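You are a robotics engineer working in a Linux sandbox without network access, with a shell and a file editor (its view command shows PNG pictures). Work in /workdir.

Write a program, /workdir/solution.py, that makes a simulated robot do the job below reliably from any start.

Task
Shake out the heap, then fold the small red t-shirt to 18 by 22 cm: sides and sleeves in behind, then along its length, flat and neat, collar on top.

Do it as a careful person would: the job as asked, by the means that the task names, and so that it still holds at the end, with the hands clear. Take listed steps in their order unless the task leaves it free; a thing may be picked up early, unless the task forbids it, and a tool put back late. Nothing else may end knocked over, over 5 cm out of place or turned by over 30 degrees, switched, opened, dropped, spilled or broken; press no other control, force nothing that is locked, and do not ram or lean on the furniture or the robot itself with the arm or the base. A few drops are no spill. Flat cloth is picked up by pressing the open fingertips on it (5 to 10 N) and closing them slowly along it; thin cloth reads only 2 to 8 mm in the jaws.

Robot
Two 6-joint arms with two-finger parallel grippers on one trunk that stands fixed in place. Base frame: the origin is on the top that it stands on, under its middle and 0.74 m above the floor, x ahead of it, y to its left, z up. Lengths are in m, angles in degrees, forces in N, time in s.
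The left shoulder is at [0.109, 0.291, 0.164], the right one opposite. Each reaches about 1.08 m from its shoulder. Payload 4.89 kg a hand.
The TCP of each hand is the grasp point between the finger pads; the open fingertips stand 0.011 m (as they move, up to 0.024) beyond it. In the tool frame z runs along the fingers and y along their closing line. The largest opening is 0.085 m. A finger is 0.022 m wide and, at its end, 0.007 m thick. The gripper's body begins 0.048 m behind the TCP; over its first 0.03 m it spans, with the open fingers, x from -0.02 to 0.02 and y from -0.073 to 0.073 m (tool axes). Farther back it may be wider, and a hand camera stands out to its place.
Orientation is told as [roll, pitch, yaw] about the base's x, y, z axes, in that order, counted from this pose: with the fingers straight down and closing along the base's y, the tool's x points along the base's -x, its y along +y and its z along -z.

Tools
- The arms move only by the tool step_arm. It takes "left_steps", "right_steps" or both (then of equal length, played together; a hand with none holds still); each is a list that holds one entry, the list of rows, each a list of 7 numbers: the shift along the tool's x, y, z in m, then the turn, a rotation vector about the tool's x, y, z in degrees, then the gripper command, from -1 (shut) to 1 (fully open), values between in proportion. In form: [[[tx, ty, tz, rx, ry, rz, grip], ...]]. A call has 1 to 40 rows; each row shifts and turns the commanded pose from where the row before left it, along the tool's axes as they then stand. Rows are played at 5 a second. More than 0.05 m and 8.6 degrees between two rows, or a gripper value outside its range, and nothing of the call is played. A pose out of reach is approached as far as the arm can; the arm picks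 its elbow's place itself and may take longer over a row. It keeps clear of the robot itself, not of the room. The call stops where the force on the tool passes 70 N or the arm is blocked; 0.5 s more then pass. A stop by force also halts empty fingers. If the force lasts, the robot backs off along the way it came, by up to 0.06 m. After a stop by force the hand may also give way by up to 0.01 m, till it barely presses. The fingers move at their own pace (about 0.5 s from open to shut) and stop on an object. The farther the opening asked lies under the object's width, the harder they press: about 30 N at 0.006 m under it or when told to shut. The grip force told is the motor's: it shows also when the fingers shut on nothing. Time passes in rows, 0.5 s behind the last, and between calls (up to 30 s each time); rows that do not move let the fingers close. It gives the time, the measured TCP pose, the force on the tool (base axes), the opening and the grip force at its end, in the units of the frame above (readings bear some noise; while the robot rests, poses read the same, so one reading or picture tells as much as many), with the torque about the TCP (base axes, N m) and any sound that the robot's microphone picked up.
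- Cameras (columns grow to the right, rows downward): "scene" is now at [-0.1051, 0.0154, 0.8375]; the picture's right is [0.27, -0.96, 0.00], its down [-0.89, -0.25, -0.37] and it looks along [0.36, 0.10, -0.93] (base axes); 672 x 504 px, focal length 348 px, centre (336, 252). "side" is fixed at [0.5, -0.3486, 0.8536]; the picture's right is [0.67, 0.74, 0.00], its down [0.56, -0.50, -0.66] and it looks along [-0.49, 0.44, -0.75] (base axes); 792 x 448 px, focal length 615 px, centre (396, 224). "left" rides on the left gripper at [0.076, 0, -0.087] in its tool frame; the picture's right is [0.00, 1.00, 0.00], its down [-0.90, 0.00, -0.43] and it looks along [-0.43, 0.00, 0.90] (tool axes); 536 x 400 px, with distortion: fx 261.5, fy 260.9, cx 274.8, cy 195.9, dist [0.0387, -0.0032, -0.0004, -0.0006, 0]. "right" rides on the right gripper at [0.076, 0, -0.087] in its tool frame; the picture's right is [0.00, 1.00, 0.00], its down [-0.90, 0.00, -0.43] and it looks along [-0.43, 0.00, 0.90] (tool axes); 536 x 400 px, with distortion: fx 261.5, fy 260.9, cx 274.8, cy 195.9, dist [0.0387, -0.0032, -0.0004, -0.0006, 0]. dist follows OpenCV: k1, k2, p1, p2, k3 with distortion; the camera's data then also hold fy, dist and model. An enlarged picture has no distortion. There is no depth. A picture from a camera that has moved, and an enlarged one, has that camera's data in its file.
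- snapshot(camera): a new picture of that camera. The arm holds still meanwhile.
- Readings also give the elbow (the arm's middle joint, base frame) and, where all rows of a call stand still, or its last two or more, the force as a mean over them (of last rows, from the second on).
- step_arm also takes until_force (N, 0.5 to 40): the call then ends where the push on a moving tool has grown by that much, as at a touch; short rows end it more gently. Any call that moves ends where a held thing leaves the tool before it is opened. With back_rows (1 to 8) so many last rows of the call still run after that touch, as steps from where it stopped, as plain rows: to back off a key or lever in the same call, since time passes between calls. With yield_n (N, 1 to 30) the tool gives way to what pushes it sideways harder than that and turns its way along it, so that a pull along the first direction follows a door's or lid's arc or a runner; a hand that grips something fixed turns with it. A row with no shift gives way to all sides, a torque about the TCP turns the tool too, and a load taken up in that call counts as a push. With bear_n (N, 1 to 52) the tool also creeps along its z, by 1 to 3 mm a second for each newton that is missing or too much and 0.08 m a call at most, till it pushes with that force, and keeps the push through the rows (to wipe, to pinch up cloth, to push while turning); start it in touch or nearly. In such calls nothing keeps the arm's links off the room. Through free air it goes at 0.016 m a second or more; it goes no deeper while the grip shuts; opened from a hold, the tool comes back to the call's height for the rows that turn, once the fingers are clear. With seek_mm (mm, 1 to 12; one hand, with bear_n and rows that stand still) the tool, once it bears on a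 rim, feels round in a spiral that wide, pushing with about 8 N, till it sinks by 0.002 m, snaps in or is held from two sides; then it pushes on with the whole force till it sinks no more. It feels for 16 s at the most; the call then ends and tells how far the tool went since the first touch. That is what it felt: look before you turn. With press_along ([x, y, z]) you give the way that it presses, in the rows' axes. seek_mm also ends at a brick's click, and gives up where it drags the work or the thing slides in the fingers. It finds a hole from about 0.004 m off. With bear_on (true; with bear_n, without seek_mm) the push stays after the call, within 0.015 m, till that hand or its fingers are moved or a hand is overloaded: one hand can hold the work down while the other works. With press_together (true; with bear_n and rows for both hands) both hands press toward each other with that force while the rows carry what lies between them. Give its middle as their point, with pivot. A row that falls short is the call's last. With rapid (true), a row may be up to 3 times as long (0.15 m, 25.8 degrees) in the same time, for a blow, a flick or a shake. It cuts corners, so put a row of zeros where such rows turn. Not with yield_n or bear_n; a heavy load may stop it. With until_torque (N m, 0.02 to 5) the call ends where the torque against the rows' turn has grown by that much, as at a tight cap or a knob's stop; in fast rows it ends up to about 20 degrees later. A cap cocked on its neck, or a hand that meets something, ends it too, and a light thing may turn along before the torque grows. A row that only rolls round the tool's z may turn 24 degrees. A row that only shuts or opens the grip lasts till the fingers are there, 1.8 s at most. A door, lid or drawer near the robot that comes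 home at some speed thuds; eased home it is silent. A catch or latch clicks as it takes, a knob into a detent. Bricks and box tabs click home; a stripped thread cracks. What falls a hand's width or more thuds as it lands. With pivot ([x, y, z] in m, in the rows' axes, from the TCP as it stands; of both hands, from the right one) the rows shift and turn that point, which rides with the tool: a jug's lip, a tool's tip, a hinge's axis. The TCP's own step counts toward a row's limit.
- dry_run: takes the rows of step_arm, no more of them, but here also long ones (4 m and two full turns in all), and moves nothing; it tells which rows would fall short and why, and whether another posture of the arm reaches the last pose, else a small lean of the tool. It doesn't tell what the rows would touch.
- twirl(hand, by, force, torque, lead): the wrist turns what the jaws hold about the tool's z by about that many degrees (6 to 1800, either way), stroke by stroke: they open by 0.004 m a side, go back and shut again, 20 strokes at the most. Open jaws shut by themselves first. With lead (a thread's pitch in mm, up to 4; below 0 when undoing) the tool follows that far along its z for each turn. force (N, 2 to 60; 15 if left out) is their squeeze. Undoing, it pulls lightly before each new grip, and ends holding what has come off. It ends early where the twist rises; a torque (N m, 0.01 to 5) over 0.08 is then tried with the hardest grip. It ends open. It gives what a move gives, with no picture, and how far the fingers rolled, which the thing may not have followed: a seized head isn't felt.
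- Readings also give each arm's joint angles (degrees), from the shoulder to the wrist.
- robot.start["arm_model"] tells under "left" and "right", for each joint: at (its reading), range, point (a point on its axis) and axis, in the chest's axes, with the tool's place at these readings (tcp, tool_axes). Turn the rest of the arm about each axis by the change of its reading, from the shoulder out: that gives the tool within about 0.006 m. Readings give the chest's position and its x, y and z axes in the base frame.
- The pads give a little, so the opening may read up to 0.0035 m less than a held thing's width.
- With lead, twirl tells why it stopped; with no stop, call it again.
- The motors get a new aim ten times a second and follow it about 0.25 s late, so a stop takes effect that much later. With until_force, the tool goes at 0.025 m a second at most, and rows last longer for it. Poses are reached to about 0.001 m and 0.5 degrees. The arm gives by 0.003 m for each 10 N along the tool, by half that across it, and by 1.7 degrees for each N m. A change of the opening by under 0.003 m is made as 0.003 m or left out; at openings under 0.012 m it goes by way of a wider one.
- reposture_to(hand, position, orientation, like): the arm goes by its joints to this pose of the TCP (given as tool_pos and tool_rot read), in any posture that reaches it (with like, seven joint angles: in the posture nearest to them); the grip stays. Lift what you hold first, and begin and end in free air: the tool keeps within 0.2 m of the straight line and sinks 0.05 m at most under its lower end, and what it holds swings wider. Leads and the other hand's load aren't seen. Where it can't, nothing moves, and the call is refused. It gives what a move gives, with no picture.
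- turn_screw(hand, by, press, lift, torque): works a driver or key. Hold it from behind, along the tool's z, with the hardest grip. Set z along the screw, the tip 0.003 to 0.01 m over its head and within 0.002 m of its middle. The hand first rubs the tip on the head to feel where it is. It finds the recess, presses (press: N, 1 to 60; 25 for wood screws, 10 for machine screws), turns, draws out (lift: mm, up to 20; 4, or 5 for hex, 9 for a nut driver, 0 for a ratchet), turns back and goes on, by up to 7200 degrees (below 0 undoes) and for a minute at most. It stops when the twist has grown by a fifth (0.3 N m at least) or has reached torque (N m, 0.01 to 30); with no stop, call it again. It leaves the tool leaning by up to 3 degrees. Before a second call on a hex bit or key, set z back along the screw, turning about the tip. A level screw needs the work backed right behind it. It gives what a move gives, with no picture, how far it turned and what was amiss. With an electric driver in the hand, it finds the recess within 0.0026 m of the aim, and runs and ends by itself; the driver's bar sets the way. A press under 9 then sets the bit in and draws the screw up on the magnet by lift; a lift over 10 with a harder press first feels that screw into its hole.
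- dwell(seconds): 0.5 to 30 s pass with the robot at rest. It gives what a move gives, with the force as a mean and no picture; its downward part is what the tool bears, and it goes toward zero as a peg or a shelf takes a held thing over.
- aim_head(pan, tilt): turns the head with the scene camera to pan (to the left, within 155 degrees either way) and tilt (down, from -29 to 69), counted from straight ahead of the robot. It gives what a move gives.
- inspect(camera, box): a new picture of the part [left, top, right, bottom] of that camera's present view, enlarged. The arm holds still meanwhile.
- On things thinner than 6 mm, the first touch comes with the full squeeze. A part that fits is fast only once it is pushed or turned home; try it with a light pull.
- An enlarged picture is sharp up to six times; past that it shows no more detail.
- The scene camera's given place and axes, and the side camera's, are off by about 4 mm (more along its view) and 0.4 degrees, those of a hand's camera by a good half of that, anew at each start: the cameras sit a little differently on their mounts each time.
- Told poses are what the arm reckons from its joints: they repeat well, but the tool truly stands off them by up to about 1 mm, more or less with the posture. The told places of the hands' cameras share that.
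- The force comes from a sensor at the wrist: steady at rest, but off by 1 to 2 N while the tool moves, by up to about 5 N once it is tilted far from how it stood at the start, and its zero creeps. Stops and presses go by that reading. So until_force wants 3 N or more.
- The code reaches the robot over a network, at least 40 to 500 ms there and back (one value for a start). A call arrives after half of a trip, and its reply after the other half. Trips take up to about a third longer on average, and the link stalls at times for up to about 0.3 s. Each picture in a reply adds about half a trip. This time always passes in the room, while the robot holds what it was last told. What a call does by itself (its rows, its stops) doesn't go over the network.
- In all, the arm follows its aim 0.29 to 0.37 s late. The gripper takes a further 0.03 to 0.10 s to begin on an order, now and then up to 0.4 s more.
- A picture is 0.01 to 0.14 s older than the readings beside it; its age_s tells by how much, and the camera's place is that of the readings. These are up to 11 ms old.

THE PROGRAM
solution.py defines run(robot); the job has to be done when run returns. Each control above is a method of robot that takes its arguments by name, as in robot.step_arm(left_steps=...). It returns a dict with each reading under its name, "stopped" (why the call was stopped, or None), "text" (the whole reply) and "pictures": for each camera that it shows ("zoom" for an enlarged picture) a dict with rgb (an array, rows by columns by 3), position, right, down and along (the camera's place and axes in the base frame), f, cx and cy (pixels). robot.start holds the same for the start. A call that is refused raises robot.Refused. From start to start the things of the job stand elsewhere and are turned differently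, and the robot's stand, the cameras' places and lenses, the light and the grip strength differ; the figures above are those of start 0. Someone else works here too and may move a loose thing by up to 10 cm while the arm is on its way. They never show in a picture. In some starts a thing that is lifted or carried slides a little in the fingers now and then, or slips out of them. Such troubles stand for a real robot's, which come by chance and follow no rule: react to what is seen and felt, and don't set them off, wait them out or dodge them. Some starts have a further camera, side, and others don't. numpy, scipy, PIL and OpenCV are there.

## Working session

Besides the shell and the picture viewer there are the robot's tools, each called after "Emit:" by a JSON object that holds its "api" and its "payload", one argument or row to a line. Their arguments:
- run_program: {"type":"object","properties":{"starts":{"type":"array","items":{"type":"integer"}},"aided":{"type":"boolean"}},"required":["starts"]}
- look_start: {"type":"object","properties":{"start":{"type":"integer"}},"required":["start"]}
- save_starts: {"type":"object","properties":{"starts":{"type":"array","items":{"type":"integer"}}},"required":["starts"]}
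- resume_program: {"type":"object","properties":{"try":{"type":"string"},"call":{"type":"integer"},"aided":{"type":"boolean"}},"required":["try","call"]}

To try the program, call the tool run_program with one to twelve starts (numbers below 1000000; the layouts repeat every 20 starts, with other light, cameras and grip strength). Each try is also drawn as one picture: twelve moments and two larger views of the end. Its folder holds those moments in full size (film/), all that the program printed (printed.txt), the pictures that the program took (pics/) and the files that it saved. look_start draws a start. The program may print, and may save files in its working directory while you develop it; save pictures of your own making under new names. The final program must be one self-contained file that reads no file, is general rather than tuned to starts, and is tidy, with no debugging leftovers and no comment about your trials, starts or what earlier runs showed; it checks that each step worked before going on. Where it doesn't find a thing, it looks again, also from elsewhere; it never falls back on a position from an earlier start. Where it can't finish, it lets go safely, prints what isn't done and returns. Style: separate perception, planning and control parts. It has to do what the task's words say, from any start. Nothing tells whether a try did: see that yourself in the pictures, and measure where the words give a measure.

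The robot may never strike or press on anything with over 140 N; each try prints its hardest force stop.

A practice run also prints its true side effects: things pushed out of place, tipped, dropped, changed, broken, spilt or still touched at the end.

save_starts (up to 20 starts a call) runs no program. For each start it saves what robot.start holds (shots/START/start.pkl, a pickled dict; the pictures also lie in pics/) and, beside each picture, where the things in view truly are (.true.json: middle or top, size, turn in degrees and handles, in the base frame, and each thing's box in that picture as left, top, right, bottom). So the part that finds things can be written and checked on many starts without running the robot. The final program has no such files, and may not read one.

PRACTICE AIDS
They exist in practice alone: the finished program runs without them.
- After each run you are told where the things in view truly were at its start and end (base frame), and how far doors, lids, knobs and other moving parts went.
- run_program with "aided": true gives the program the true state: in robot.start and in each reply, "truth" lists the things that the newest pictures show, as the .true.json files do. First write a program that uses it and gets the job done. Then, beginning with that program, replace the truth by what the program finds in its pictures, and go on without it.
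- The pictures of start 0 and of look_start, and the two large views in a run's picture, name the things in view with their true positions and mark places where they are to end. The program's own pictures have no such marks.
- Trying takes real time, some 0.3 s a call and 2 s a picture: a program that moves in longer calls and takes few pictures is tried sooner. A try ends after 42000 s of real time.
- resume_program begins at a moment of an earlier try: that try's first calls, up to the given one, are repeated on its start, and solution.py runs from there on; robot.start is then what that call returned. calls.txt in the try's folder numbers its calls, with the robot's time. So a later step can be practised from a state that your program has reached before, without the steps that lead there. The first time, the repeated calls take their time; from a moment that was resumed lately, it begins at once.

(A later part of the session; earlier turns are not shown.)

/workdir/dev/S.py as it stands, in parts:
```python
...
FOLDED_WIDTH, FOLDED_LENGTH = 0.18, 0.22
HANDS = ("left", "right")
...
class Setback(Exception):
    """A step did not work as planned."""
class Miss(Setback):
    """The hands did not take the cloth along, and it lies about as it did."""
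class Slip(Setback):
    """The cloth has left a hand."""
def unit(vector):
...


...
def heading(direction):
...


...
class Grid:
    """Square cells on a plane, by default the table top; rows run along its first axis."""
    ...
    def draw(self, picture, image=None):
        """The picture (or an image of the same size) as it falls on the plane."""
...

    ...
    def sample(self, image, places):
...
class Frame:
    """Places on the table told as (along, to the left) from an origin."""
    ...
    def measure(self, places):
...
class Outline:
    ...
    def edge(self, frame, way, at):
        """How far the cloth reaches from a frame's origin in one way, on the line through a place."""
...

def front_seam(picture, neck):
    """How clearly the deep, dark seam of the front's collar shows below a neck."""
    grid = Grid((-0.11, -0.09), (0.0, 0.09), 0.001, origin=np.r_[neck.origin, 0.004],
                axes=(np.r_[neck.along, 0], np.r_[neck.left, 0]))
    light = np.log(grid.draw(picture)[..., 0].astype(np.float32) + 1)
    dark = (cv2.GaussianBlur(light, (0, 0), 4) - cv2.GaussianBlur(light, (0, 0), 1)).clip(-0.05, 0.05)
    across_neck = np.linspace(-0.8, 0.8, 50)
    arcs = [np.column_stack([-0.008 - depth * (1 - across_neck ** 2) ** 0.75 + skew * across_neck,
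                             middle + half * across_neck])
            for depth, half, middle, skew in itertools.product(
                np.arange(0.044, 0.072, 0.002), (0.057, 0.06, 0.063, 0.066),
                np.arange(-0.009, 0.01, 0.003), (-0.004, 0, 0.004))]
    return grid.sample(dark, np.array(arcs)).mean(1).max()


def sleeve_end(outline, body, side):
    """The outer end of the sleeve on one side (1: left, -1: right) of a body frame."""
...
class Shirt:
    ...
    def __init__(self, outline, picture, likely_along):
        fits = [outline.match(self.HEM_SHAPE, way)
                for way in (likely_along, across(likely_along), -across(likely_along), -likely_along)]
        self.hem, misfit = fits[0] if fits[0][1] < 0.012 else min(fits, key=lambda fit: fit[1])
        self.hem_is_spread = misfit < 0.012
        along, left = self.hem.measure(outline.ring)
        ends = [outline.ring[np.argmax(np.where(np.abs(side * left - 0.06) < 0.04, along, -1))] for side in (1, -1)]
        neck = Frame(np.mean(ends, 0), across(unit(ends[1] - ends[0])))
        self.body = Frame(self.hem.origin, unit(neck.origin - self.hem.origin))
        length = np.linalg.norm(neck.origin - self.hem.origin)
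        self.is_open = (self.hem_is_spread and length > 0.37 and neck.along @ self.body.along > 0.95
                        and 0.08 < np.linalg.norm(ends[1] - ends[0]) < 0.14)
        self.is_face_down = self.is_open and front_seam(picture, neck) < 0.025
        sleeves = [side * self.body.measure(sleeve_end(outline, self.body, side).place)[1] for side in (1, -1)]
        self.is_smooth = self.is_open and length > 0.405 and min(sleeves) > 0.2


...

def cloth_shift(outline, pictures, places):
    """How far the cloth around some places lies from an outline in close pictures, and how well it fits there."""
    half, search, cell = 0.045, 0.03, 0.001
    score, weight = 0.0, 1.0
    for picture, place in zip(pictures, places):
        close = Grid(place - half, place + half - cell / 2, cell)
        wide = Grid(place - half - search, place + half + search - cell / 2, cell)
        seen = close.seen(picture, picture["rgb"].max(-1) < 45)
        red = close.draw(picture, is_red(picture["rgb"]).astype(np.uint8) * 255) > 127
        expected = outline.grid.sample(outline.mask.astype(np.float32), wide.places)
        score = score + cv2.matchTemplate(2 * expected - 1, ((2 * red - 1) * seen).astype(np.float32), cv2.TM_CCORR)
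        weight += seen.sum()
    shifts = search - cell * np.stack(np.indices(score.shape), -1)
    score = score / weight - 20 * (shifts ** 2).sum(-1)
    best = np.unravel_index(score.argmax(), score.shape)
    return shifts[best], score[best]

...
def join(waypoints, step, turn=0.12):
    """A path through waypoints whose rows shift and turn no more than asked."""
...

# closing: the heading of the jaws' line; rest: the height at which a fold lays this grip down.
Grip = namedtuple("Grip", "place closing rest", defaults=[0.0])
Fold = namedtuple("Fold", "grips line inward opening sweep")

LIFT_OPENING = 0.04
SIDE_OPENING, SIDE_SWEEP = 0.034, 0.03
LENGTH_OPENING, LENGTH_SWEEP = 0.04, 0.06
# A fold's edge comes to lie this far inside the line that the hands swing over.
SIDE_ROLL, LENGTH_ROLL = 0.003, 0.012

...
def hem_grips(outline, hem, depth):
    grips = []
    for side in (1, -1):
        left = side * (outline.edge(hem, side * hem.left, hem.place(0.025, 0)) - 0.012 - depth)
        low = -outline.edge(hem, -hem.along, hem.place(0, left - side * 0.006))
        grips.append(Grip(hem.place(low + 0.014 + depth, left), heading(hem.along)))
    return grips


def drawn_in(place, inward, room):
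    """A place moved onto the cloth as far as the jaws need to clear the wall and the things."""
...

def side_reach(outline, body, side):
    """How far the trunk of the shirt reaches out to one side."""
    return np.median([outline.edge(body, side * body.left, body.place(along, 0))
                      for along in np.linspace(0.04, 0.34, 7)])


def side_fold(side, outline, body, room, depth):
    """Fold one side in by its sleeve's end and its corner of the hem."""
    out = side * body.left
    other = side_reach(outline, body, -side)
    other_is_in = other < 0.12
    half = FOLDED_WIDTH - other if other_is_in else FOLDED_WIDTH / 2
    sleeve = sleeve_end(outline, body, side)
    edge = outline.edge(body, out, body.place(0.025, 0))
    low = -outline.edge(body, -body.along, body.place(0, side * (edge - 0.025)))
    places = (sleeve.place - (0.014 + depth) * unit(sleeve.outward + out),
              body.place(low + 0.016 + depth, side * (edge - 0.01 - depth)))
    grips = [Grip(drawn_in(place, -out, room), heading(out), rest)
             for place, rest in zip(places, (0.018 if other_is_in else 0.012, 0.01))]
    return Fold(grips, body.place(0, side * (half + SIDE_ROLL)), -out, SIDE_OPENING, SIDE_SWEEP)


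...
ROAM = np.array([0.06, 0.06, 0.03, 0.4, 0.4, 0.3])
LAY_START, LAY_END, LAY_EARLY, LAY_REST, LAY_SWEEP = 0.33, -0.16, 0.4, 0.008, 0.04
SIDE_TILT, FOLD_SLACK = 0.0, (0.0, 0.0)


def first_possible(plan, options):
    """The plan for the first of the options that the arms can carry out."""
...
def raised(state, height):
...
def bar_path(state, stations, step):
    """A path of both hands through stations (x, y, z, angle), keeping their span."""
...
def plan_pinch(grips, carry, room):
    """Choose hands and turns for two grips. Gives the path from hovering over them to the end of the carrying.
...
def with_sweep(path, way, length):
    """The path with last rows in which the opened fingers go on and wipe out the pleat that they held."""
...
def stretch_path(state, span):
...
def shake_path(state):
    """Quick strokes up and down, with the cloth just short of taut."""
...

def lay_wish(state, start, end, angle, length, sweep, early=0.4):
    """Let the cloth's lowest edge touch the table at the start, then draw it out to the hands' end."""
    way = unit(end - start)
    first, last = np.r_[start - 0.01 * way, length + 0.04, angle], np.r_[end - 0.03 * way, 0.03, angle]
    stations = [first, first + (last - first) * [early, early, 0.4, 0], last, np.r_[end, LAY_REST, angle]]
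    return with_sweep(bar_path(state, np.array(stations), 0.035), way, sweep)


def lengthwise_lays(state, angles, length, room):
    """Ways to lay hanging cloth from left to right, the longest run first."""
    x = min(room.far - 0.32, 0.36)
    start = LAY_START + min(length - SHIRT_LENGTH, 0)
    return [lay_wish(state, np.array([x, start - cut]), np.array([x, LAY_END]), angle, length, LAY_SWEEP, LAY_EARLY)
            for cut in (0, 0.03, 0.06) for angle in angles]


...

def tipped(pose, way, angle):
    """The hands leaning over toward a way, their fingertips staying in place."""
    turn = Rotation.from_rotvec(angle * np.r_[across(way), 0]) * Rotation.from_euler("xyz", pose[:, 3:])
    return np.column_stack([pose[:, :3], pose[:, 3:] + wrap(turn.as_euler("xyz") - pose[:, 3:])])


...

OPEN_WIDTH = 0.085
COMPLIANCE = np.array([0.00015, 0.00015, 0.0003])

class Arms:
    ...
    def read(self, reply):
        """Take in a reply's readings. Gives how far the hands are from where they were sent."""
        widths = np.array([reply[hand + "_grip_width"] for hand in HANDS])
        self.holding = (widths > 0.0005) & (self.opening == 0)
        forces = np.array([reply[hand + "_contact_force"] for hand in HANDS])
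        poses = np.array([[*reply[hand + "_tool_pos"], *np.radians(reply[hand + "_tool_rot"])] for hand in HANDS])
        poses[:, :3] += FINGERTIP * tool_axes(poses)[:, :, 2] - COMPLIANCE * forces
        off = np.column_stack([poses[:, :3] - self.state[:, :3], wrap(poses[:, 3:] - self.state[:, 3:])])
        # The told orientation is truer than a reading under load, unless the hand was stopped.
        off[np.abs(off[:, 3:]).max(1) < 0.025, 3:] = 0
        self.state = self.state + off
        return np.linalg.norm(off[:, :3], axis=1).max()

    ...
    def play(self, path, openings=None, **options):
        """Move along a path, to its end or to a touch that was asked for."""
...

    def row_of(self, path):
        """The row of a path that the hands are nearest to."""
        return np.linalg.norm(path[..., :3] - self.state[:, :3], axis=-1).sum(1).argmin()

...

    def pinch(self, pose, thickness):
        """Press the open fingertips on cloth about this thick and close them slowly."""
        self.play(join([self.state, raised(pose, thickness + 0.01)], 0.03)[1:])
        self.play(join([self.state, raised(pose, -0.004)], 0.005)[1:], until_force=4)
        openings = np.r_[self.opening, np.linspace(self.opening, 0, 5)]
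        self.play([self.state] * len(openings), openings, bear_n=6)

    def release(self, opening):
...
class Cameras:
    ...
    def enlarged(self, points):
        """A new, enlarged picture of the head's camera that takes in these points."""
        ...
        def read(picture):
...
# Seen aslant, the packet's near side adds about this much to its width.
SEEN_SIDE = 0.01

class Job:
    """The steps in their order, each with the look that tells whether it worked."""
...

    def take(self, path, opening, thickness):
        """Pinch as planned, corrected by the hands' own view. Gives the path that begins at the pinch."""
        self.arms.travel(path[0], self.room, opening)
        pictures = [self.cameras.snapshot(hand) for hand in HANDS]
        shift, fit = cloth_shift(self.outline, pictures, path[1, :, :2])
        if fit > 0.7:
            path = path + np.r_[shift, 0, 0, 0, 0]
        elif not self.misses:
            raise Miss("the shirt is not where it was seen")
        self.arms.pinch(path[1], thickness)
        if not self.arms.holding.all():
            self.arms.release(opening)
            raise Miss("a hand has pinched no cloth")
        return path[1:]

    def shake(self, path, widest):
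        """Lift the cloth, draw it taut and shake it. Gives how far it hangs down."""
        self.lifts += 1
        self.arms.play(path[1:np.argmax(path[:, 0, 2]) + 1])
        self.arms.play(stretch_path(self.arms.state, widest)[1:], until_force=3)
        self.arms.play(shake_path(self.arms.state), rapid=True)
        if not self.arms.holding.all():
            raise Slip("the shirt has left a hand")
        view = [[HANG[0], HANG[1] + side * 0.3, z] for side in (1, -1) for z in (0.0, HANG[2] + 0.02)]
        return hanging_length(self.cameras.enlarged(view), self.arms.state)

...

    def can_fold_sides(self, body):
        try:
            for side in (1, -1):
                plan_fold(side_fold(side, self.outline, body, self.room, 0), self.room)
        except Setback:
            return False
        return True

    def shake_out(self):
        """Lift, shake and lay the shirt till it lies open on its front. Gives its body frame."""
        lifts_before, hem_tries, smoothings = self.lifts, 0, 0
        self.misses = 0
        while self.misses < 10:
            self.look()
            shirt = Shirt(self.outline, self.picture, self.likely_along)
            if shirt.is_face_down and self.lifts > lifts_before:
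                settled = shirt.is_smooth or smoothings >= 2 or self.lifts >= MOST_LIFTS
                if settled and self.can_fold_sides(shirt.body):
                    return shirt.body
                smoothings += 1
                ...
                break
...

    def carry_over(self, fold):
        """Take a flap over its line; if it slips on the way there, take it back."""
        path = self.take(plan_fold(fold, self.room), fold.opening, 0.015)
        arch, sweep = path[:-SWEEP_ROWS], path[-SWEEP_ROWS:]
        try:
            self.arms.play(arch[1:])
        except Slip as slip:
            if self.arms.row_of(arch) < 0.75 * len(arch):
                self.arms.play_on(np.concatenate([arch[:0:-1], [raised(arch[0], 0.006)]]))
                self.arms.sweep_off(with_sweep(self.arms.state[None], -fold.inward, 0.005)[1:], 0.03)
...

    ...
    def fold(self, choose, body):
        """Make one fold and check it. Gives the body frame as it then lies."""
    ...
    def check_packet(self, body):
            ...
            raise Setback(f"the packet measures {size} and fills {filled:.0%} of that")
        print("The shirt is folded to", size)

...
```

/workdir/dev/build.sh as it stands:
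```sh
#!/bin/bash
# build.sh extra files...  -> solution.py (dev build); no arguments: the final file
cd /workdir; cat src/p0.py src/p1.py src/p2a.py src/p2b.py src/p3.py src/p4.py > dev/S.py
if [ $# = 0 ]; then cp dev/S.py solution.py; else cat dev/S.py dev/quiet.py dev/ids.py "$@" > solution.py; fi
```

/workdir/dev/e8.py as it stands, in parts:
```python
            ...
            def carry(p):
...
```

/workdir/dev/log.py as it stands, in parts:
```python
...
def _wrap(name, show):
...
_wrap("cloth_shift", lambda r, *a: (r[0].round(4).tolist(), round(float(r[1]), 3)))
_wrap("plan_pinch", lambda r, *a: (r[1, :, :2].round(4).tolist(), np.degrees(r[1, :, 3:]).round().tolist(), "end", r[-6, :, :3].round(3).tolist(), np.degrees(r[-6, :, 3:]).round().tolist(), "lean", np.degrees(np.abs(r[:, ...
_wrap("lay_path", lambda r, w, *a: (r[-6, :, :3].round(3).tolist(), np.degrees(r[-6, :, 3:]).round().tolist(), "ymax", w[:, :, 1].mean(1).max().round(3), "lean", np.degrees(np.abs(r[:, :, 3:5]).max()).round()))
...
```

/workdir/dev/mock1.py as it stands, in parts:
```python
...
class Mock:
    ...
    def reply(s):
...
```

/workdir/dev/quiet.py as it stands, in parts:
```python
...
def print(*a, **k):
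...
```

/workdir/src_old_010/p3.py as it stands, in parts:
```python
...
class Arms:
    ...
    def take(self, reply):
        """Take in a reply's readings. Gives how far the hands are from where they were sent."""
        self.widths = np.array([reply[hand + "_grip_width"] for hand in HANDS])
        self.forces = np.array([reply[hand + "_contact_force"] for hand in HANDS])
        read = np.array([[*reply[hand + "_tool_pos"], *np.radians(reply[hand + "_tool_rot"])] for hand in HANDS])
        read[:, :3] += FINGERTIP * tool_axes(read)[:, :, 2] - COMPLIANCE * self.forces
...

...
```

View /workdir/dev/v.jpg

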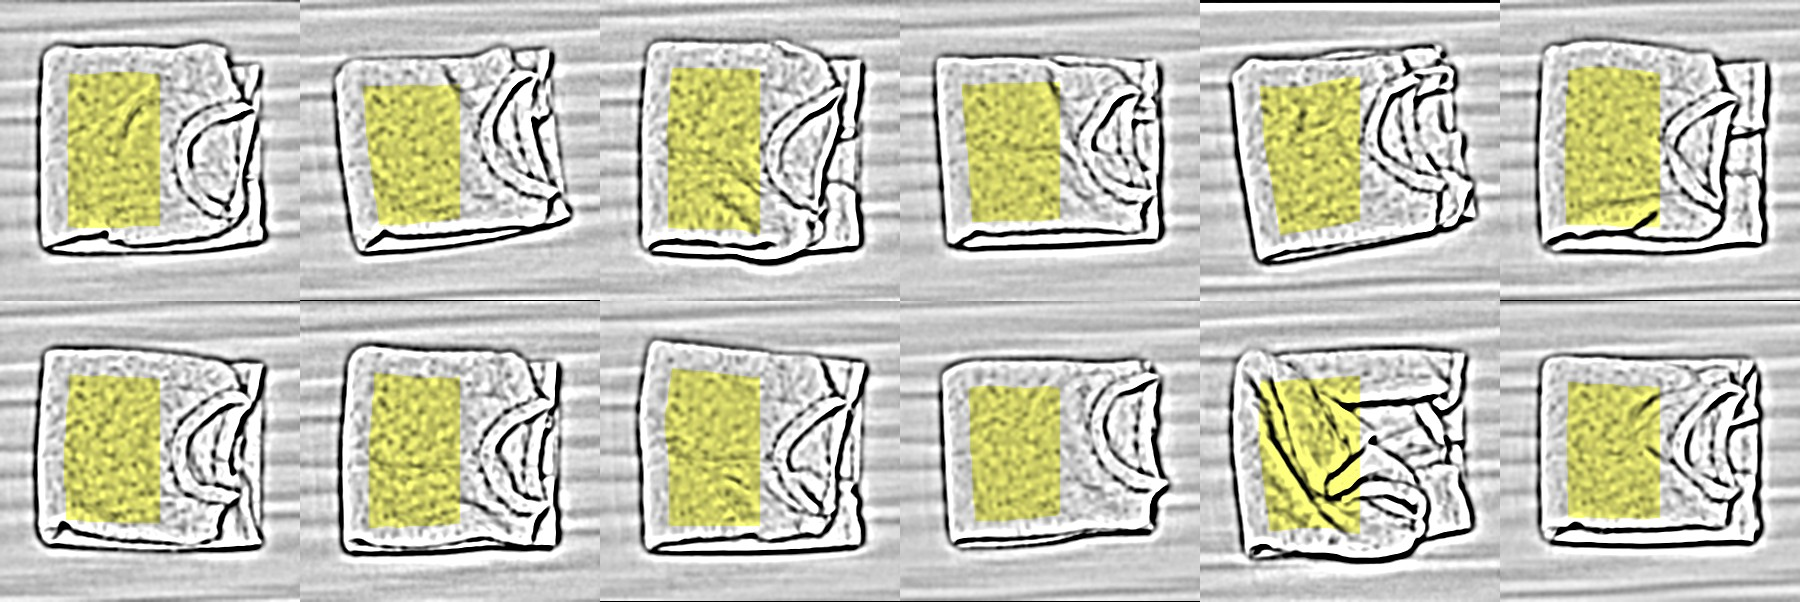

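```bash
cd /workdir; rm -rf src_old_013; cp -r src src_old_013; python3 - <<'E'
import re
def sub(f,a,b,c=1):
    s=open(f).read(); assert s.count(a)>=1,(f,a); open(f,'w').write(s.replace(a,b) if c==0 else s.replace(a,b,c))
p1,p2,p3,p4=('src/%s.py'%n for n in('p1','p2b','p3','p4'))
# perception
sub(p1,'''def front_seam(picture, neck):
    """How clearly the deep, dark seam of the front's collar shows below a neck."""
    grid = Grid((-0.11, -0.09), (0.0, 0.09), 0.001, origin=np.r_[neck.origin, 0.004],
                axes=(np.r_[neck.along, 0], np.r_[neck.left, 0]))
    light = np.log(grid.draw(picture)[..., 0].astype(np.float32) + 1)
    dark = (cv2.GaussianBlur(light, (0, 0), 4) - cv2.GaussianBlur(light, (0, 0), 1)).clip(-0.05, 0.05)
''','''def dark_lines(picture, frame, low, high):
    """A millimetre grid on a part of a frame, and how much darker than around it the cloth is there."""
    grid = Grid(low, high, 0.001, origin=np.r_[frame.origin, 0.004], axes=(np.r_[frame.along, 0], np.r_[frame.left, 0]))
    light = np.log(grid.draw(picture)[..., 0].astype(np.float32) + 1)
    return grid, cv2.GaussianBlur(light, (0, 0), 4) - cv2.GaussianBlur(light, (0, 0), 1)


def front_seam(picture, neck):
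    """How clearly the deep, dark seam of the front's collar shows below a neck."""
    grid, dark = dark_lines(picture, neck, (-0.11, -0.09), (0.0, 0.09))
''')
sub(p1,"return grid.sample(dark, np.array(arcs))","return grid.sample(dark.clip(-0.05, 0.05), np.array(arcs))")
sub(p1,'''        sleeves = [side * self.body.measure(sleeve_end(outline, self.body, side).place)[1] for side in (1, -1)]
        self.is_smooth = self.is_open and length > 0.405 and min(sleeves) > 0.2
''','''        self.sleeve_reach = min(side * self.body.measure(sleeve_end(outline, self.body, side).place)[1]
                                for side in (1, -1))
        self.is_smooth = self.is_open and length > 0.405 and self.sleeve_reach > 0.175
''')
sub(p1,'''def cloth_shift(''','''def creased_share(picture, outline, body):
    """The share of the folded shirt's chest, between the collar and the fold, that lies in deep creases."""
    _, dark = dark_lines(picture, Frame(outline.centre, body.along), (-0.01, -0.065), (0.08, 0.065))
    return (dark > 0.1).mean()


def cloth_shift(''')
# planning
sub(p2,'''# closing: the heading of the jaws' line; rest: the height at which a fold lays this grip down.
Grip = namedtuple("Grip", "place closing rest", defaults=[0.0])
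''','''# closing: the heading of the jaws' line; goal: where the hand is to bring this place, if that is planned.
Grip = namedtuple("Grip", "place closing goal", defaults=[None])
''')
sub(p2,'Fold = namedtuple("Fold", "grips line inward opening sweep")','Fold = namedtuple("Fold", "grips line inward opening sweep")')
sub(p2,'''SIDE_OPENING, SIDE_SWEEP = 0.034, 0.03
LENGTH_OPENING, LENGTH_SWEEP = 0.04, 0.06
''','''SIDE_OPENING, SIDE_SWEEP, SIDE_INSET = 0.034, 0.025, 0.0
LENGTH_OPENING, LENGTH_SWEEP, LENGTH_INSET = 0.04, 0.06, 0.018
SLIDE, PAUSE, WIPE = 0.0, 0, 0
SLEEVE_TIP = (0.32, 0.245)
''')
sub(p2,"SIDE_ROLL, LENGTH_ROLL = 0.003, 0.012","SIDE_ROLL, LENGTH_ROLL = 0.003, 0.015")
sub(p2,'''def side_reach(''','''def sleeve_strokes(outline, body, room, closing):
    """Places on both sleeves' ends, and where these would lie if the sleeves were flat."""
    grips = []
    for side in (1, -1):
        sleeve, out = sleeve_end(outline, body, side), side * body.left
        place = sleeve.place - 0.02 * unit(sleeve.outward + out)
        goal = body.place(SLEEVE_TIP[0], side * SLEEVE_TIP[1]) - sleeve.place + place
        grips.append(Grip(place, closing, np.r_[drawn_in(goal, -out, room), 0]))
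    return grips


def side_reach(''')
sub(p2,'''def side_fold(side,''','''def make_fold(places, rests, line, inward, opening, sweep):
    """The fold that lays grips at these places down beyond a line, at these heights.

    The pinch gathers some cloth, so the flap is that much shorter than the way to the line.
    """
    goals = [np.r_[place + (2 * (line - place) @ inward - opening / 2) * inward, rest]
             for place, rest in zip(places, rests)]
    return Fold([Grip(place, heading(inward), goal) for place, goal in zip(places, goals)], line, inward, opening, sweep)


def side_fold(side,''')
sub(p2,'''    places = (sleeve.place - (0.014 + depth) * unit(sleeve.outward + out),
              body.place(low + 0.016 + depth, side * (edge - 0.01 - depth)))
    grips = [Grip(drawn_in(place, -out, room), heading(out), rest)
             for place, rest in zip(places, (0.018 if other_is_in else 0.012, 0.01))]
    return Fold(grips, body.place(0, side * (half + SIDE_ROLL)), -out, SIDE_OPENING, SIDE_SWEEP)
''','''    places = (sleeve.place - (0.014 + SIDE_INSET + depth) * unit(sleeve.outward + out),
              body.place(low + 0.016 + depth, side * (edge - 0.01 - SIDE_INSET - depth)))
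    line = body.place(0, side * (half + SIDE_ROLL + 0.002 * other_is_in - 0.003 * SLIDE))
    return make_fold([drawn_in(place, -out, room) for place in places], (0.018 if other_is_in else 0.012, 0.012),
                     line, -out, SIDE_OPENING, SIDE_SWEEP)
''')
sub(p2,'''    grips = []
    for side in (1, -1):
        top = outline.edge(body, body.along, body.place(0, middle + side * 0.063))
        grips.append(Grip(body.place(top - 0.012 - depth, middle + side * 0.068), heading(body.along), 0.02))
    low = np.percentile(body.measure(outline.ring)[0], 5)
    return Fold(grips, body.place(low + FOLDED_LENGTH + LENGTH_ROLL, 0), -body.along, LENGTH_OPENING, LENGTH_SWEEP)
''','''    places = []
    for side in (1, -1):
        top = outline.edge(body, body.along, body.place(0, middle + side * 0.063))
        places.append(body.place(top - LENGTH_INSET - depth, middle + side * 0.068))
    low = np.percentile(body.measure(outline.ring)[0], 5)
    line = body.place(low + FOLDED_LENGTH + LENGTH_ROLL - 0.003 * SLIDE, 0)
    return make_fold(places, (0.02, 0.02), line, -body.along, LENGTH_OPENING, LENGTH_SWEEP)
''')
sub(p2,'''LAY_START, LAY_END, LAY_EARLY, LAY_REST, LAY_SWEEP = 0.33, -0.16, 0.4, 0.008, 0.04
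SIDE_TILT, FOLD_SLACK = 0.0, (0.0, 0.0)
''','''LAY_START, LAY_END, LAY_REST, LAY_SWEEP = 0.33, -0.16, 0.007, 0.045
''')
sub(p2,"def lay_wish(state, start, end, angle, length, sweep, early=0.4):","def lay_wish(state, start, end, angle, length, sweep):")
sub(p2,"    stations = [first, first + (last - first) * [early, early, 0.4, 0], last, np.r_[end, LAY_REST, angle]]\n    return with_sweep(bar_path(state, np.array(stations), 0.035), way, sweep)",
       "    return with_sweep(bar_path(state, [first] * (1 + PAUSE) + [last, np.r_[end, LAY_REST, angle]], 0.035), way, sweep)")
sub(p2,"angle, length, LAY_SWEEP, LAY_EARLY)","angle, length, LAY_SWEEP)")
s=open(p2).read(); s=s[:s.index("def tipped(")]+'''def stroke_path(pinch, grips):
    end = pinch.copy()
    end[:, :3] = [grip.goal for grip in grips]
    return join([pinch, end], 0.008)


def fold_path(pinch, grips, fold):
    """Arches that carry both grips over a fold's line: slack as they rise, round as they come down."""
    goals = np.array([grip.goal for grip in grips])
    gathered = fold.opening / 2
    flap = (goals[:, :2] - fold.line) @ fold.inward
    path = []
    for share in np.linspace(0, 1, math.ceil(max(math.pi * flap.max() / 0.028, 10)) + 1):
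        pose, begun = pinch.copy(), min(1, 4 * share)
        ahead = max(2 * share, 1 - math.cos(math.pi * share))
        pose[:, :2] += (gathered * max(begun, SLIDE * (share > 0)) + flap * ahead)[:, None] * fold.inward
        pose[:, 2] = 0.85 * flap * math.sin(math.pi * share) + goals[:, 2] * begun
        path.append(pose)
    return with_sweep(np.array(path), fold.inward, fold.sweep)


def plan_fold(fold, room):
    return plan_pinch(fold.grips, lambda pinch, grips: fold_path(pinch, grips, fold), room)
'''
open(p2,'w').write(s)
# control
sub(p3,'''        widths = np.array([reply[hand + "_grip_width"] for hand in HANDS])
        self.holding = (widths > 0.0005) & (self.opening == 0)
''','''        self.widths = np.array([reply[hand + "_grip_width"] for hand in HANDS])
        self.holding = (self.widths > 0.0005) & (self.opening == 0)
''')
sub(p3,'''    def row_of(''','''    def carry(self, path, **options):
        """Play a path with cloth in both hands."""
        self.play(path, **options)
        if not self.holding.all():
            raise Slip("the cloth has left a hand")

    def row_of(''')
sub(p3,'''    def pinch(self, pose, thickness):
        """Press the open fingertips on cloth about this thick and close them slowly."""
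        self.play(join([self.state, raised(pose, thickness + 0.01)], 0.03)[1:])
        self.play(join([self.state, raised(pose, -0.004)], 0.005)[1:], until_force=4)
        openings = np.r_[self.opening, np.linspace(self.opening, 0, 5)]
        self.play([self.state] * len(openings), openings, bear_n=6)
''','''    def touch(self, pose, thickness):
        """Set the fingertips down on cloth about this thick."""
        self.play(join([self.state, raised(pose, thickness + 0.01)], 0.03)[1:])
        self.play(join([self.state, raised(pose, -0.004)], 0.005)[1:], until_force=4)

    def pinch(self, slide):
        """Press the open fingertips on the cloth and close them slowly. Tells whether both got a firm hold."""
        shut = np.r_[0, np.linspace(0, 1, 5)]
        self.play(self.state + shut[:, None, None] * np.r_[slide, 0, 0, 0, 0], self.opening * (1 - shut), bear_n=6)
        return self.widths.min() > FIRM_HOLD

    def stroke(self, path):
        """Slide the touching fingertips along a path, pressing lightly."""
        self.play(self.state + (path - path[0]) * [1, 1, 0, 0, 0, 0], bear_n=4)
''')
sub(p3,"OPEN_WIDTH = 0.085\n","OPEN_WIDTH, FIRM_HOLD = 0.085, 0.0012\n")
# job
sub(p4,'''    def take(self, path, opening, thickness):
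        """Pinch as planned, corrected by the hands' own view. Gives the path that begins at the pinch."""
''','''    def touch(self, path, opening, thickness):
        """Touch the cloth as planned, corrected by the hands' own view. Gives the path that begins there."""
''')
sub(p4,'''        self.arms.pinch(path[1], thickness)
        if not self.arms.holding.all():
            self.arms.release(opening)
            raise Miss("a hand has pinched no cloth")
        return path[1:]
''','''        self.arms.touch(path[1], thickness)
        return path[1:]

    def take(self, path, opening, thickness, slide=(0, 0)):
        path = self.touch(path, opening, thickness)
        if not self.arms.pinch(slide):
            self.arms.release(opening)
            raise Miss("a hand has pinched too little cloth")
        return path
''')
sub(p4,'''        self.arms.play(path[1:np.argmax(path[:, 0, 2]) + 1])
        self.arms.play(stretch_path(self.arms.state, widest)[1:], until_force=3)
        self.arms.play(shake_path(self.arms.state), rapid=True)
        if not self.arms.holding.all():
            raise Slip("the shirt has left a hand")
''','''        self.arms.carry(path[1:np.argmax(path[:, 0, 2]) + 1])
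        self.arms.carry(stretch_path(self.arms.state, widest)[1:], until_force=3)
        self.arms.carry(shake_path(self.arms.state), rapid=True)
''')
sub(p4,'''    def can_fold_sides(''','''    def draw_out_sleeves(self, body):
        path = first_possible(
            lambda way: plan_pinch(sleeve_strokes(self.outline, body, self.room, heading(way)), stroke_path, self.room),
            (body.left, body.along))
        self.arms.stroke(self.touch(path, 0.0, 0.015))

    def can_fold_sides(''')
sub(p4,'''        lifts_before, hem_tries, smoothings = self.lifts, 0, 0
''','''        lifts_before, hem_tries, smoothings, stroked_at = self.lifts, 0, 0, None
''')
sub(p4,'''                settled = shirt''','''                if WIPE and shirt.sleeve_reach < 0.23 and stroked_at != self.lifts:
                    stroked_at = self.lifts
                    with contextlib.suppress(Setback):
                        self.draw_out_sleeves(shirt.body)
                    continue
                settled = shirt''')
sub(p4,'''fold.opening, 0.015)
''','''fold.opening, 0.015,
                         SLIDE * (self.misses == 0) * fold.opening / 2 * fold.inward)
''')
sub(p4,'''            self.arms.play(arch[1:])
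''','''            for part in np.split(arch[1:], [len(arch) // 3]):
                self.arms.carry(part)
''')
sub(p4,"np.concatenate([arch[:0:-1], [raised(arch[0], 0.006)]])","np.concatenate([arch[:0:-1], [raised(arch[0], 0.006)]])")
sub(p4,'''        print("The shirt is folded to", size)''','''        if creased_share(self.picture, self.outline, body) > 0.03:
            raise Setback("the packet's top is not smooth")
        print("The shirt is folded to", size)''')
sub(p4,"SEEN_SIDE = 0.01","SEEN_SIDE = 0.015")
E
cat > dev/v14.py <<'E'

def variant(i):
    global WIPE, PAUSE, SLIDE, SIDE_OPENING, SIDE_INSET, LENGTH_INSET, LENGTH_OPENING, MOST_LIFTS
    V = {0: (1, 0, 0, .034, 0, .018, .04),
         2: (1, 0, 0.5, .034, .003, .018, .04),
         7: (1, 0, 1, .03, .007, .02, .032),
         10: (1, 0, 0, .034, 0, .022, .04),
         12: (0, 7, 0, .034, 0, .018, .04),
         13: (0, 7, 1, .034, .003, .018, .04),
         15: (0, 3, 0.5, .034, 0, .016, .034),
         16: (1, 7, 1, .026, .005, .018, .028),
         18: (0, 0, 1, .03, .007, .022, .034),
         14: (1, 0, 0.5, .034, .003, .022, .04),
         17: (0, 7, 0, .028, 0, .018, .032),
         19: (1, 0, 1, .034, 0, .016, .04)}.get(i, (1, 0, 0, .034, 0, .018, .04))
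    print("variant", i, V)
    WIPE, PAUSE, SLIDE, SIDE_OPENING, SIDE_INSET, LENGTH_INSET, LENGTH_OPENING = V
    MOST_LIFTS = 4
_wrap("creased_share", lambda r, *a: round(float(r), 4))
_check = Job.check_packet
def check_packet(s, body):
    try:
        _check(s, body)
    except Setback as e:
        print("CHECK FAILED", e)
    c = s.outline.centre
    s.cameras.enlarged([[*(c + [a, b]), 0] for a in (-.15, .15) for b in (-.17, .17)])
Job.check_packet = check_packet
E
sed -i 's/"end", r\[-6, :, :3\].round(3).tolist(), np.degrees(r\[-6, :, 3:\]).round().tolist(), "lean", np.degrees(np.abs(r\[:, :, 3:5\]).max()).round()))$/"end", r[-min(6, len(r)), :, :3].round(3).tolist(), r[-1, :, :2].round(3).tolist(), "lean", np.degrees(np.abs(r[:, :, 3:5]).max()).round()))/' dev/log.py
cat dev/quiet.py dev/dbg.py; export OMP_NUM_THREADS=1; dev/build.sh dev/tap.py dev/dbg.py dev/log.py dev/v14.py; mkdir -p /tmp/m0 /tmp/m1; (cd /tmp/m0; rm -f log.txt; FACE=0 python3 /workdir/dev/mock1.py 0 2 7 10 12 13; grep "Trying\|Setback\|folded\|FAILED\|^shirt\|variant" log.txt) > /tmp/o0 2>&1 & (cd /tmp/m1; rm -f log.txt; FACE=1 python3 /workdir/dev/mock1.py 14 15 16 17 18 19; grep "Trying\|Setback\|folded\|FAILED\|^shirt\|variant" log.txt) > /tmp/o1 2>&1; wait; cat /tmp/o0 /tmp/o1 | cut -c1-200
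```

```text
import builtins
def print(*a, **k):
    with open("log.txt", "a") as f:
        builtins.print(*a, **k, file=f)

def cnames():
    L=LINKS; n=[]
    n+=[f"{h} slack {k}" for h in "LR" for k in ("radius","near","reach","bend","roll")]
    n+=[f"{h} self {k}" for h in "LR" for k in L[5:]]
    n+=[f"{h} mast {k}" for h in "LR" for k in L[2:]]
    n+=[f"arm-arm L {k}" for k in L[1:]]
    n+=[f"{h} far {k} {e}" for h in "LR" for k in L[1:] for e in (0,1)]
    n+=[f"{h} rightwall {k} {e}" for h in "LR" for k in L[1:] for e in (0,1)]
    n+=[f"{h} thing {k} {e}" for h in "LR" for e in (0,1) for k in L[5:]]
    n+=[f"{h} table {k} {e}" for h in "LR" for e in (0,1) for k in L[5:-1]]
    return n
_relax=relax; _cl=clearances; _last=[None]
def clearances(states, room):
    c=_cl(states, room)
    if len(c)==_last[0]: _last.append((states,c))
    return c
def relax(path, give, room):
    _last[:]=[len(path)]
    try: return _relax(path, give, room)
    except Setback:
        for tag,(s,c) in (("first",_last[1]),("last",_last[-1])):
            r,k=np.unravel_index(c.argmin(),c.shape)
            print("  DBG",tag,"row",r,"of",len(path),cnames()[k],round(c[r,k],3),s[r,:,:3].round(3).tolist(),np.degrees(s[r,:,3:]).round().tolist())
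        raise
== mock 0 clock 214.6
== mock 2 clock 211.0
== mock 7 clock 186.0
== mock 10 clock 202.8
== mock 12 clock 132.8
== mock 13 clock 226.0
variant 0 (1, 0, 0, 0.034, 0, 0.018, 0.04)
shirt     [0.142 0.016] [0.709 0.705] len 0.170 area 0.0311 [[0.038, 0.108], [0.038, 0.108]]
shirt hem    [0.203 0.032] [ 0.999 -0.046] len 0.302 area 0.0944 [[0.255, 0.229], [0.284, -0.192]]
shirt hem open down smooth [ 0.312 -0.174] [-0.018  1.   ] len 0.427 area 0.1320 [[0.312, 0.209], [0.31, -0.213]]
shirt hem open down smooth [ 0.312 -0.174] [-0.018  1.   ] len 0.427 area 0.1320 [[0.312, 0.209], [0.31, -0.213]]
Setback: the shirt has not the shape that it should have
shirt     [0.634 0.035] [-0.907  0.421] len 0.384 area 0.0998 [[0.201, 0.094], [0.238, -0.235]]
shirt hem open  smooth [ 0.321 -0.162] [0.026 1.   ] len 0.427 area 0.1321 [[0.312, 0.21], [0.31, -0.213]]
shirt hem open down smooth [ 0.302 -0.175] [-0.003  1.   ] len 0.427 area 0.1321 [[0.311, 0.211], [0.309, -0.212]]
shirt hem open down smooth [ 0.302 -0.175] [-0.003  1.   ] len 0.427 area 0.1321 [[0.311, 0.211], [0.309, -0.212]]
Setback: the shirt has not the shape that it should have
variant 2 (1, 0, 0.5, 0.034, 0.003, 0.018, 0.04)
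shirt     [0.187 0.017] [0.708 0.706] len 0.173 area 0.0308 [[0.042, 0.112], [0.042, 0.112]]
shirt hem    [0.239 0.04 ] [0.997 0.08 ] len 0.307 area 0.0947 [[0.289, 0.185], [0.249, -0.236]]
shirt hem open down smooth [ 0.329 -0.155] [-0.043  0.999] len 0.427 area 0.1325 [[0.311, 0.21], [0.314, -0.216]]
shirt hem open down smooth [ 0.329 -0.155] [-0.043  0.999] len 0.427 area 0.1325 [[0.311, 0.21], [0.314, -0.216]]
Setback: the shirt has not the shape that it should have
shirt     [0.635 0.013] [-0.8    0.599] len 0.423 area 0.1018 [[0.201, 0.103], [0.306, -0.206]]
shirt hem open  smooth [ 0.346 -0.163] [-0.014  1.   ] len 0.428 area 0.1326 [[0.311, 0.212], [0.312, -0.213]]
shirt hem open down smooth [ 0.342 -0.161] [0.009 1.   ] len 0.427 area 0.1326 [[0.309, 0.211], [0.313, -0.216]]
shirt hem open down smooth [ 0.342 -0.161] [0.009 1.   ] len 0.427 area 0.1326 [[0.309, 0.211], [0.313, -0.216]]
Setback: the shirt has not the shape that it should have
variant 7 (1, 0, 1, 0.03, 0.007, 0.02, 0.032)
shirt     [0.192 0.008] [0.712 0.702] len 0.173 area 0.0310 [[0.004, 0.075], [0.004, 0.075]]
shirt hem    [0.241 0.045] [1.    0.003] len 0.292 area 0.0943 [[0.274, 0.207], [0.268, -0.215]]
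shirt hem open down smooth [ 0.349 -0.173] [0.039 0.999] len 0.427 area 0.1318 [[0.311, 0.21], [0.31, -0.212]]
shirt hem open down smooth [ 0.349 -0.173] [0.039 0.999] len 0.427 area 0.1318 [[0.311, 0.21], [0.31, -0.212]]
Trying again: the shirt is not where it was seen
Setback: the shirt has not the shape that it should have
shirt     [ 0.66  -0.004] [-0.85   0.527] len 0.419 area 0.0983 [[0.201, 0.093], [0.296, -0.222]]
shirt hem open  smooth [ 0.357 -0.159] [0.015 1.   ] len 0.427 area 0.1318 [[0.311, 0.21], [0.311, -0.21]]
shirt hem open down smooth [ 0.351 -0.166] [-0.01  1.  ] len 0.427 area 0.1317 [[0.31, 0.211], [0.31, -0.211]]
shirt hem open down smooth [ 0.351 -0.166] [-0.01  1.  ] len 0.427 area 0.1317 [[0.31, 0.211], [0.31, -0.211]]
Trying again: the shirt is not where it was seen
Setback: the shirt has not the shape that it should have
variant 10 (1, 0, 0, 0.034, 0, 0.022, 0.04)
shirt     [0.244 0.02 ] [0.711 0.703] len 0.177 area 0.0318 [[0.04, 0.114], [0.04, 0.114]]
shirt hem    [0.231 0.043] [1.    0.004] len 0.296 area 0.0946 [[0.277, 0.201], [0.263, -0.221]]
shirt hem open down smooth [ 0.362 -0.171] [-0.007  1.   ] len 0.427 area 0.1322 [[0.31, 0.21], [0.31, -0.213]]
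shirt hem open down smooth [ 0.362 -0.171] [-0.007  1.   ] len 0.427 area 0.1322 [[0.31, 0.21], [0.31, -0.213]]
Setback: the shirt has not the shape that it should have
shirt     [ 0.657 -0.022] [-0.782  0.623] len 0.432 area 0.0974 [[0.201, 0.095], [0.32, -0.194]]
shirt hem    [0.525 0.047] [0.982 0.191] len 0.248 area 0.0686 [[0.246, 0.111], [0.2, -0.139]]
shirt hem open down smooth [ 0.356 -0.175] [0.029 1.   ] len 0.427 area 0.1323 [[0.311, 0.21], [0.31, -0.214]]
shirt hem open down smooth [ 0.356 -0.175] [0.029 1.   ] len 0.427 area 0.1323 [[0.311, 0.21], [0.31, -0.214]]
Setback: the shirt has not the shape that it should have
variant 12 (0, 7, 0, 0.034, 0, 0.018, 0.04)
shirt     [0.196 0.019] [0.704 0.71 ] len 0.172 area 0.0307 [[0.005, 0.072], [0.005, 0.072]]
shirt hem    [0.239 0.039] [ 0.997 -0.081] len 0.309 area 0.0944 [[0.246, 0.24], [0.292, -0.18]]
shirt hem open down smooth [ 0.365 -0.157] [0.05  0.999] len 0.427 area 0.1319 [[0.309, 0.212], [0.311, -0.211]]
The shirt is folded to 17.3 by 23.9 cm
variant 13 (0, 7, 1, 0.034, 0.003, 0.018, 0.04)
shirt     [0.139 0.018] [0.68  0.733] len 0.170 area 0.0308 [[0.008, 0.073], [0.008, 0.073]]
shirt hem    [0.213 0.004] [1.    0.026] len 0.292 area 0.0945 [[0.266, 0.214], [0.272, -0.209]]
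shirt hem open down smooth [ 0.308 -0.159] [-0.016  1.   ] len 0.427 area 0.1320 [[0.31, 0.211], [0.31, -0.212]]
Setback: the shirt has not the shape that it should have
shirt     [0.387 0.235] [-0.378 -0.926] len 0.425 area 0.1008 [[0.333, 0.217], [0.201, -0.095]]
shirt hem open  smooth [0.512 0.04 ] [-1.     0.016] len 0.427 area 0.1320 [[0.311, 0.211], [0.31, -0.212]]
Trying again: the hands cannot reach the places to pinch
shirt hem open  smooth [0.512 0.04 ] [-1.     0.016] len 0.427 area 0.1320 [[0.311, 0.211], [0.31, -0.212]]
Trying again: the hands cannot reach the places to pinch
shirt hem open  smooth [0.512 0.04 ] [-1.     0.016] len 0.427 area 0.1320 [[0.311, 0.211], [0.31, -0.212]]
Trying again: the hands cannot reach the places to pinch
shirt hem open  smooth [0.512 0.04 ] [-1.     0.016] len 0.427 area 0.1320 [[0.311, 0.211], [0.31, -0.212]]
Trying again: the hands cannot reach the places to pinch
shirt hem open  smooth [0.512 0.04 ] [-1.     0.016] len 0.427 area 0.1320 [[0.311, 0.211], [0.31, -0.212]]
shirt hem open down smooth [0.502 0.043] [-1.     0.012] len 0.427 area 0.1319 [[0.311, 0.21], [0.31, -0.211]]
Setback: the shirt has not the shape that it should have
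== mock 14 clock 170.8
== mock 15 clock 167.8
== mock 16 clock 177.8
== mock 17 clock 172.0
== mock 18 clock 167.4
== mock 19 clock 168.0
variant 14 (1, 0, 0.5, 0.034, 0.003, 0.022, 0.04)
shirt     [ 0.146 -0.043] [0.705 0.709] len 0.145 area 0.0271 [[0.022, 0.089], [0.022, 0.089]]
shirt hem    [0.212 0.05 ] [ 0.99  -0.141] len 0.303 area 0.0943 [[0.254, 0.232], [0.286, -0.19]]
shirt hem open  smooth [ 0.293 -0.172] [-0.049  0.999] len 0.427 area 0.1317 [[0.309, 0.211], [0.311, -0.211]]
shirt hem open down smooth [ 0.316 -0.166] [-0.039  0.999] len 0.427 area 0.1317 [[0.311, 0.211], [0.311, -0.211]]
shirt hem open down smooth [ 0.316 -0.166] [-0.039  0.999] len 0.427 area 0.1317 [[0.311, 0.211], [0.311, -0.211]]
Trying again: the shirt is not where it was seen
Setback: the shirt has not the shape that it should have
shirt     [0.63 0.03] [-0.886  0.464] len 0.394 area 0.1003 [[0.201, 0.094], [0.252, -0.233]]
shirt hem open  smooth [ 0.308 -0.148] [0.036 0.999] len 0.427 area 0.1318 [[0.311, 0.21], [0.31, -0.211]]
Setback: the shirt could not be laid open
variant 15 (0, 3, 0.5, 0.034, 0, 0.016, 0.034)
shirt     [0.197 0.013] [0.679 0.734] len 0.172 area 0.0312 [[0.007, 0.072], [0.007, 0.072]]
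shirt hem    [0.228 0.028] [0.999 0.053] len 0.297 area 0.0943 [[0.278, 0.201], [0.262, -0.222]]
shirt hem open  smooth [ 0.355 -0.166] [-0.035  0.999] len 0.427 area 0.1319 [[0.311, 0.211], [0.31, -0.212]]
shirt hem open down smooth [ 0.347 -0.161] [0.027 1.   ] len 0.427 area 0.1318 [[0.309, 0.212], [0.311, -0.211]]
The shirt is folded to 16.6 by 23.1 cm
variant 16 (1, 7, 1, 0.026, 0.005, 0.018, 0.028)
shirt     [0.198 0.016] [0.668 0.744] len 0.174 area 0.0312 [[0.047, 0.111], [0.047, 0.111]]
shirt hem    [0.235 0.033] [1.    0.024] len 0.293 area 0.0946 [[0.266, 0.216], [0.274, -0.207]]
shirt hem open  smooth [ 0.368 -0.155] [0.012 1.   ] len 0.427 area 0.1322 [[0.312, 0.211], [0.311, -0.212]]
shirt hem open down smooth [ 0.363 -0.172] [0.054 0.999] len 0.427 area 0.1322 [[0.31, 0.21], [0.31, -0.213]]
shirt hem open down smooth [ 0.363 -0.172] [0.054 0.999] len 0.427 area 0.1322 [[0.31, 0.21], [0.31, -0.213]]
Trying again: the shirt is not where it was seen
Setback: the shirt has not the shape that it should have
shirt     [ 0.667 -0.008] [-0.849  0.529] len 0.418 area 0.0937 [[0.202, 0.086], [0.296, -0.206]]
shirt hem open  smooth [ 0.353 -0.168] [0.035 0.999] len 0.427 area 0.1322 [[0.311, 0.21], [0.311, -0.212]]
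Setback: the shirt could not be laid open
variant 17 (0, 7, 0, 0.028, 0, 0.018, 0.032)
shirt     [0.184 0.006] [0.681 0.732] len 0.150 area 0.0274 [[0.017, 0.083], [0.017, 0.083]]
shirt hem    [0.249 0.05 ] [ 0.999 -0.049] len 0.295 area 0.0943 [[0.265, 0.218], [0.276, -0.204]]
shirt hem open  smooth [ 0.342 -0.185] [-0.004  1.   ] len 0.427 area 0.1318 [[0.311, 0.21], [0.31, -0.211]]
shirt hem open down smooth [ 0.345 -0.177] [0.009 1.   ] len 0.427 area 0.1318 [[0.311, 0.212], [0.31, -0.211]]
The shirt is folded to 17.1 by 23.6 cm
variant 18 (0, 0, 1, 0.03, 0.007, 0.022, 0.034)
shirt     [0.189 0.022] [0.697 0.717] len 0.170 area 0.0296 [[0.005, 0.072], [0.005, 0.072]]
shirt hem    [0.23  0.023] [ 0.999 -0.047] len 0.303 area 0.0943 [[0.253, 0.231], [0.285, -0.19]]
shirt hem open  smooth [ 0.335 -0.154] [-0.038  0.999] len 0.428 area 0.1318 [[0.31, 0.211], [0.311, -0.211]]
shirt hem open down smooth [ 0.34  -0.165] [-0.064  0.998] len 0.427 area 0.1317 [[0.311, 0.21], [0.311, -0.212]]
Setback: the shirt has not the shape that it should have
shirt hem open down smooth [ 0.34  -0.165] [-0.064  0.998] len 0.427 area 0.1317 [[0.311, 0.21], [0.311, -0.212]]
shirt hem open  smooth [ 0.367 -0.177] [-0.043  0.999] len 0.427 area 0.1318 [[0.311, 0.211], [0.31, -0.211]]
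Setback: the shirt could not be laid open
variant 19 (1, 0, 1, 0.034, 0, 0.016, 0.04)
shirt     [ 0.138 -0.043] [0.69  0.724] len 0.147 area 0.0264 [[0.023, 0.091], [0.023, 0.091]]
shirt hem    [0.191 0.043] [0.996 0.093] len 0.303 area 0.0944 [[0.285, 0.19], [0.254, -0.231]]
shirt hem open  smooth [ 0.298 -0.164] [0.06  0.998] len 0.427 area 0.1317 [[0.31, 0.212], [0.31, -0.21]]
shirt hem open down smooth [ 0.309 -0.174] [-0.025  1.   ] len 0.427 area 0.1318 [[0.311, 0.21], [0.31, -0.212]]
shirt hem open down smooth [ 0.309 -0.174] [-0.025  1.   ] len 0.427 area 0.1318 [[0.311, 0.21], [0.31, -0.212]]
Trying again: the shirt is not where it was seen
Setback: the shirt has not the shape that it should have
shirt     [0.629 0.038] [-0.911  0.413] len 0.380 area 0.0992 [[0.2, 0.094], [0.232, -0.235]]
shirt hem open  smooth [ 0.307 -0.176] [-0.021  1.   ] len 0.427 area 0.1318 [[0.31, 0.211], [0.311, -0.211]]
Setback: the shirt could not be laid open
```

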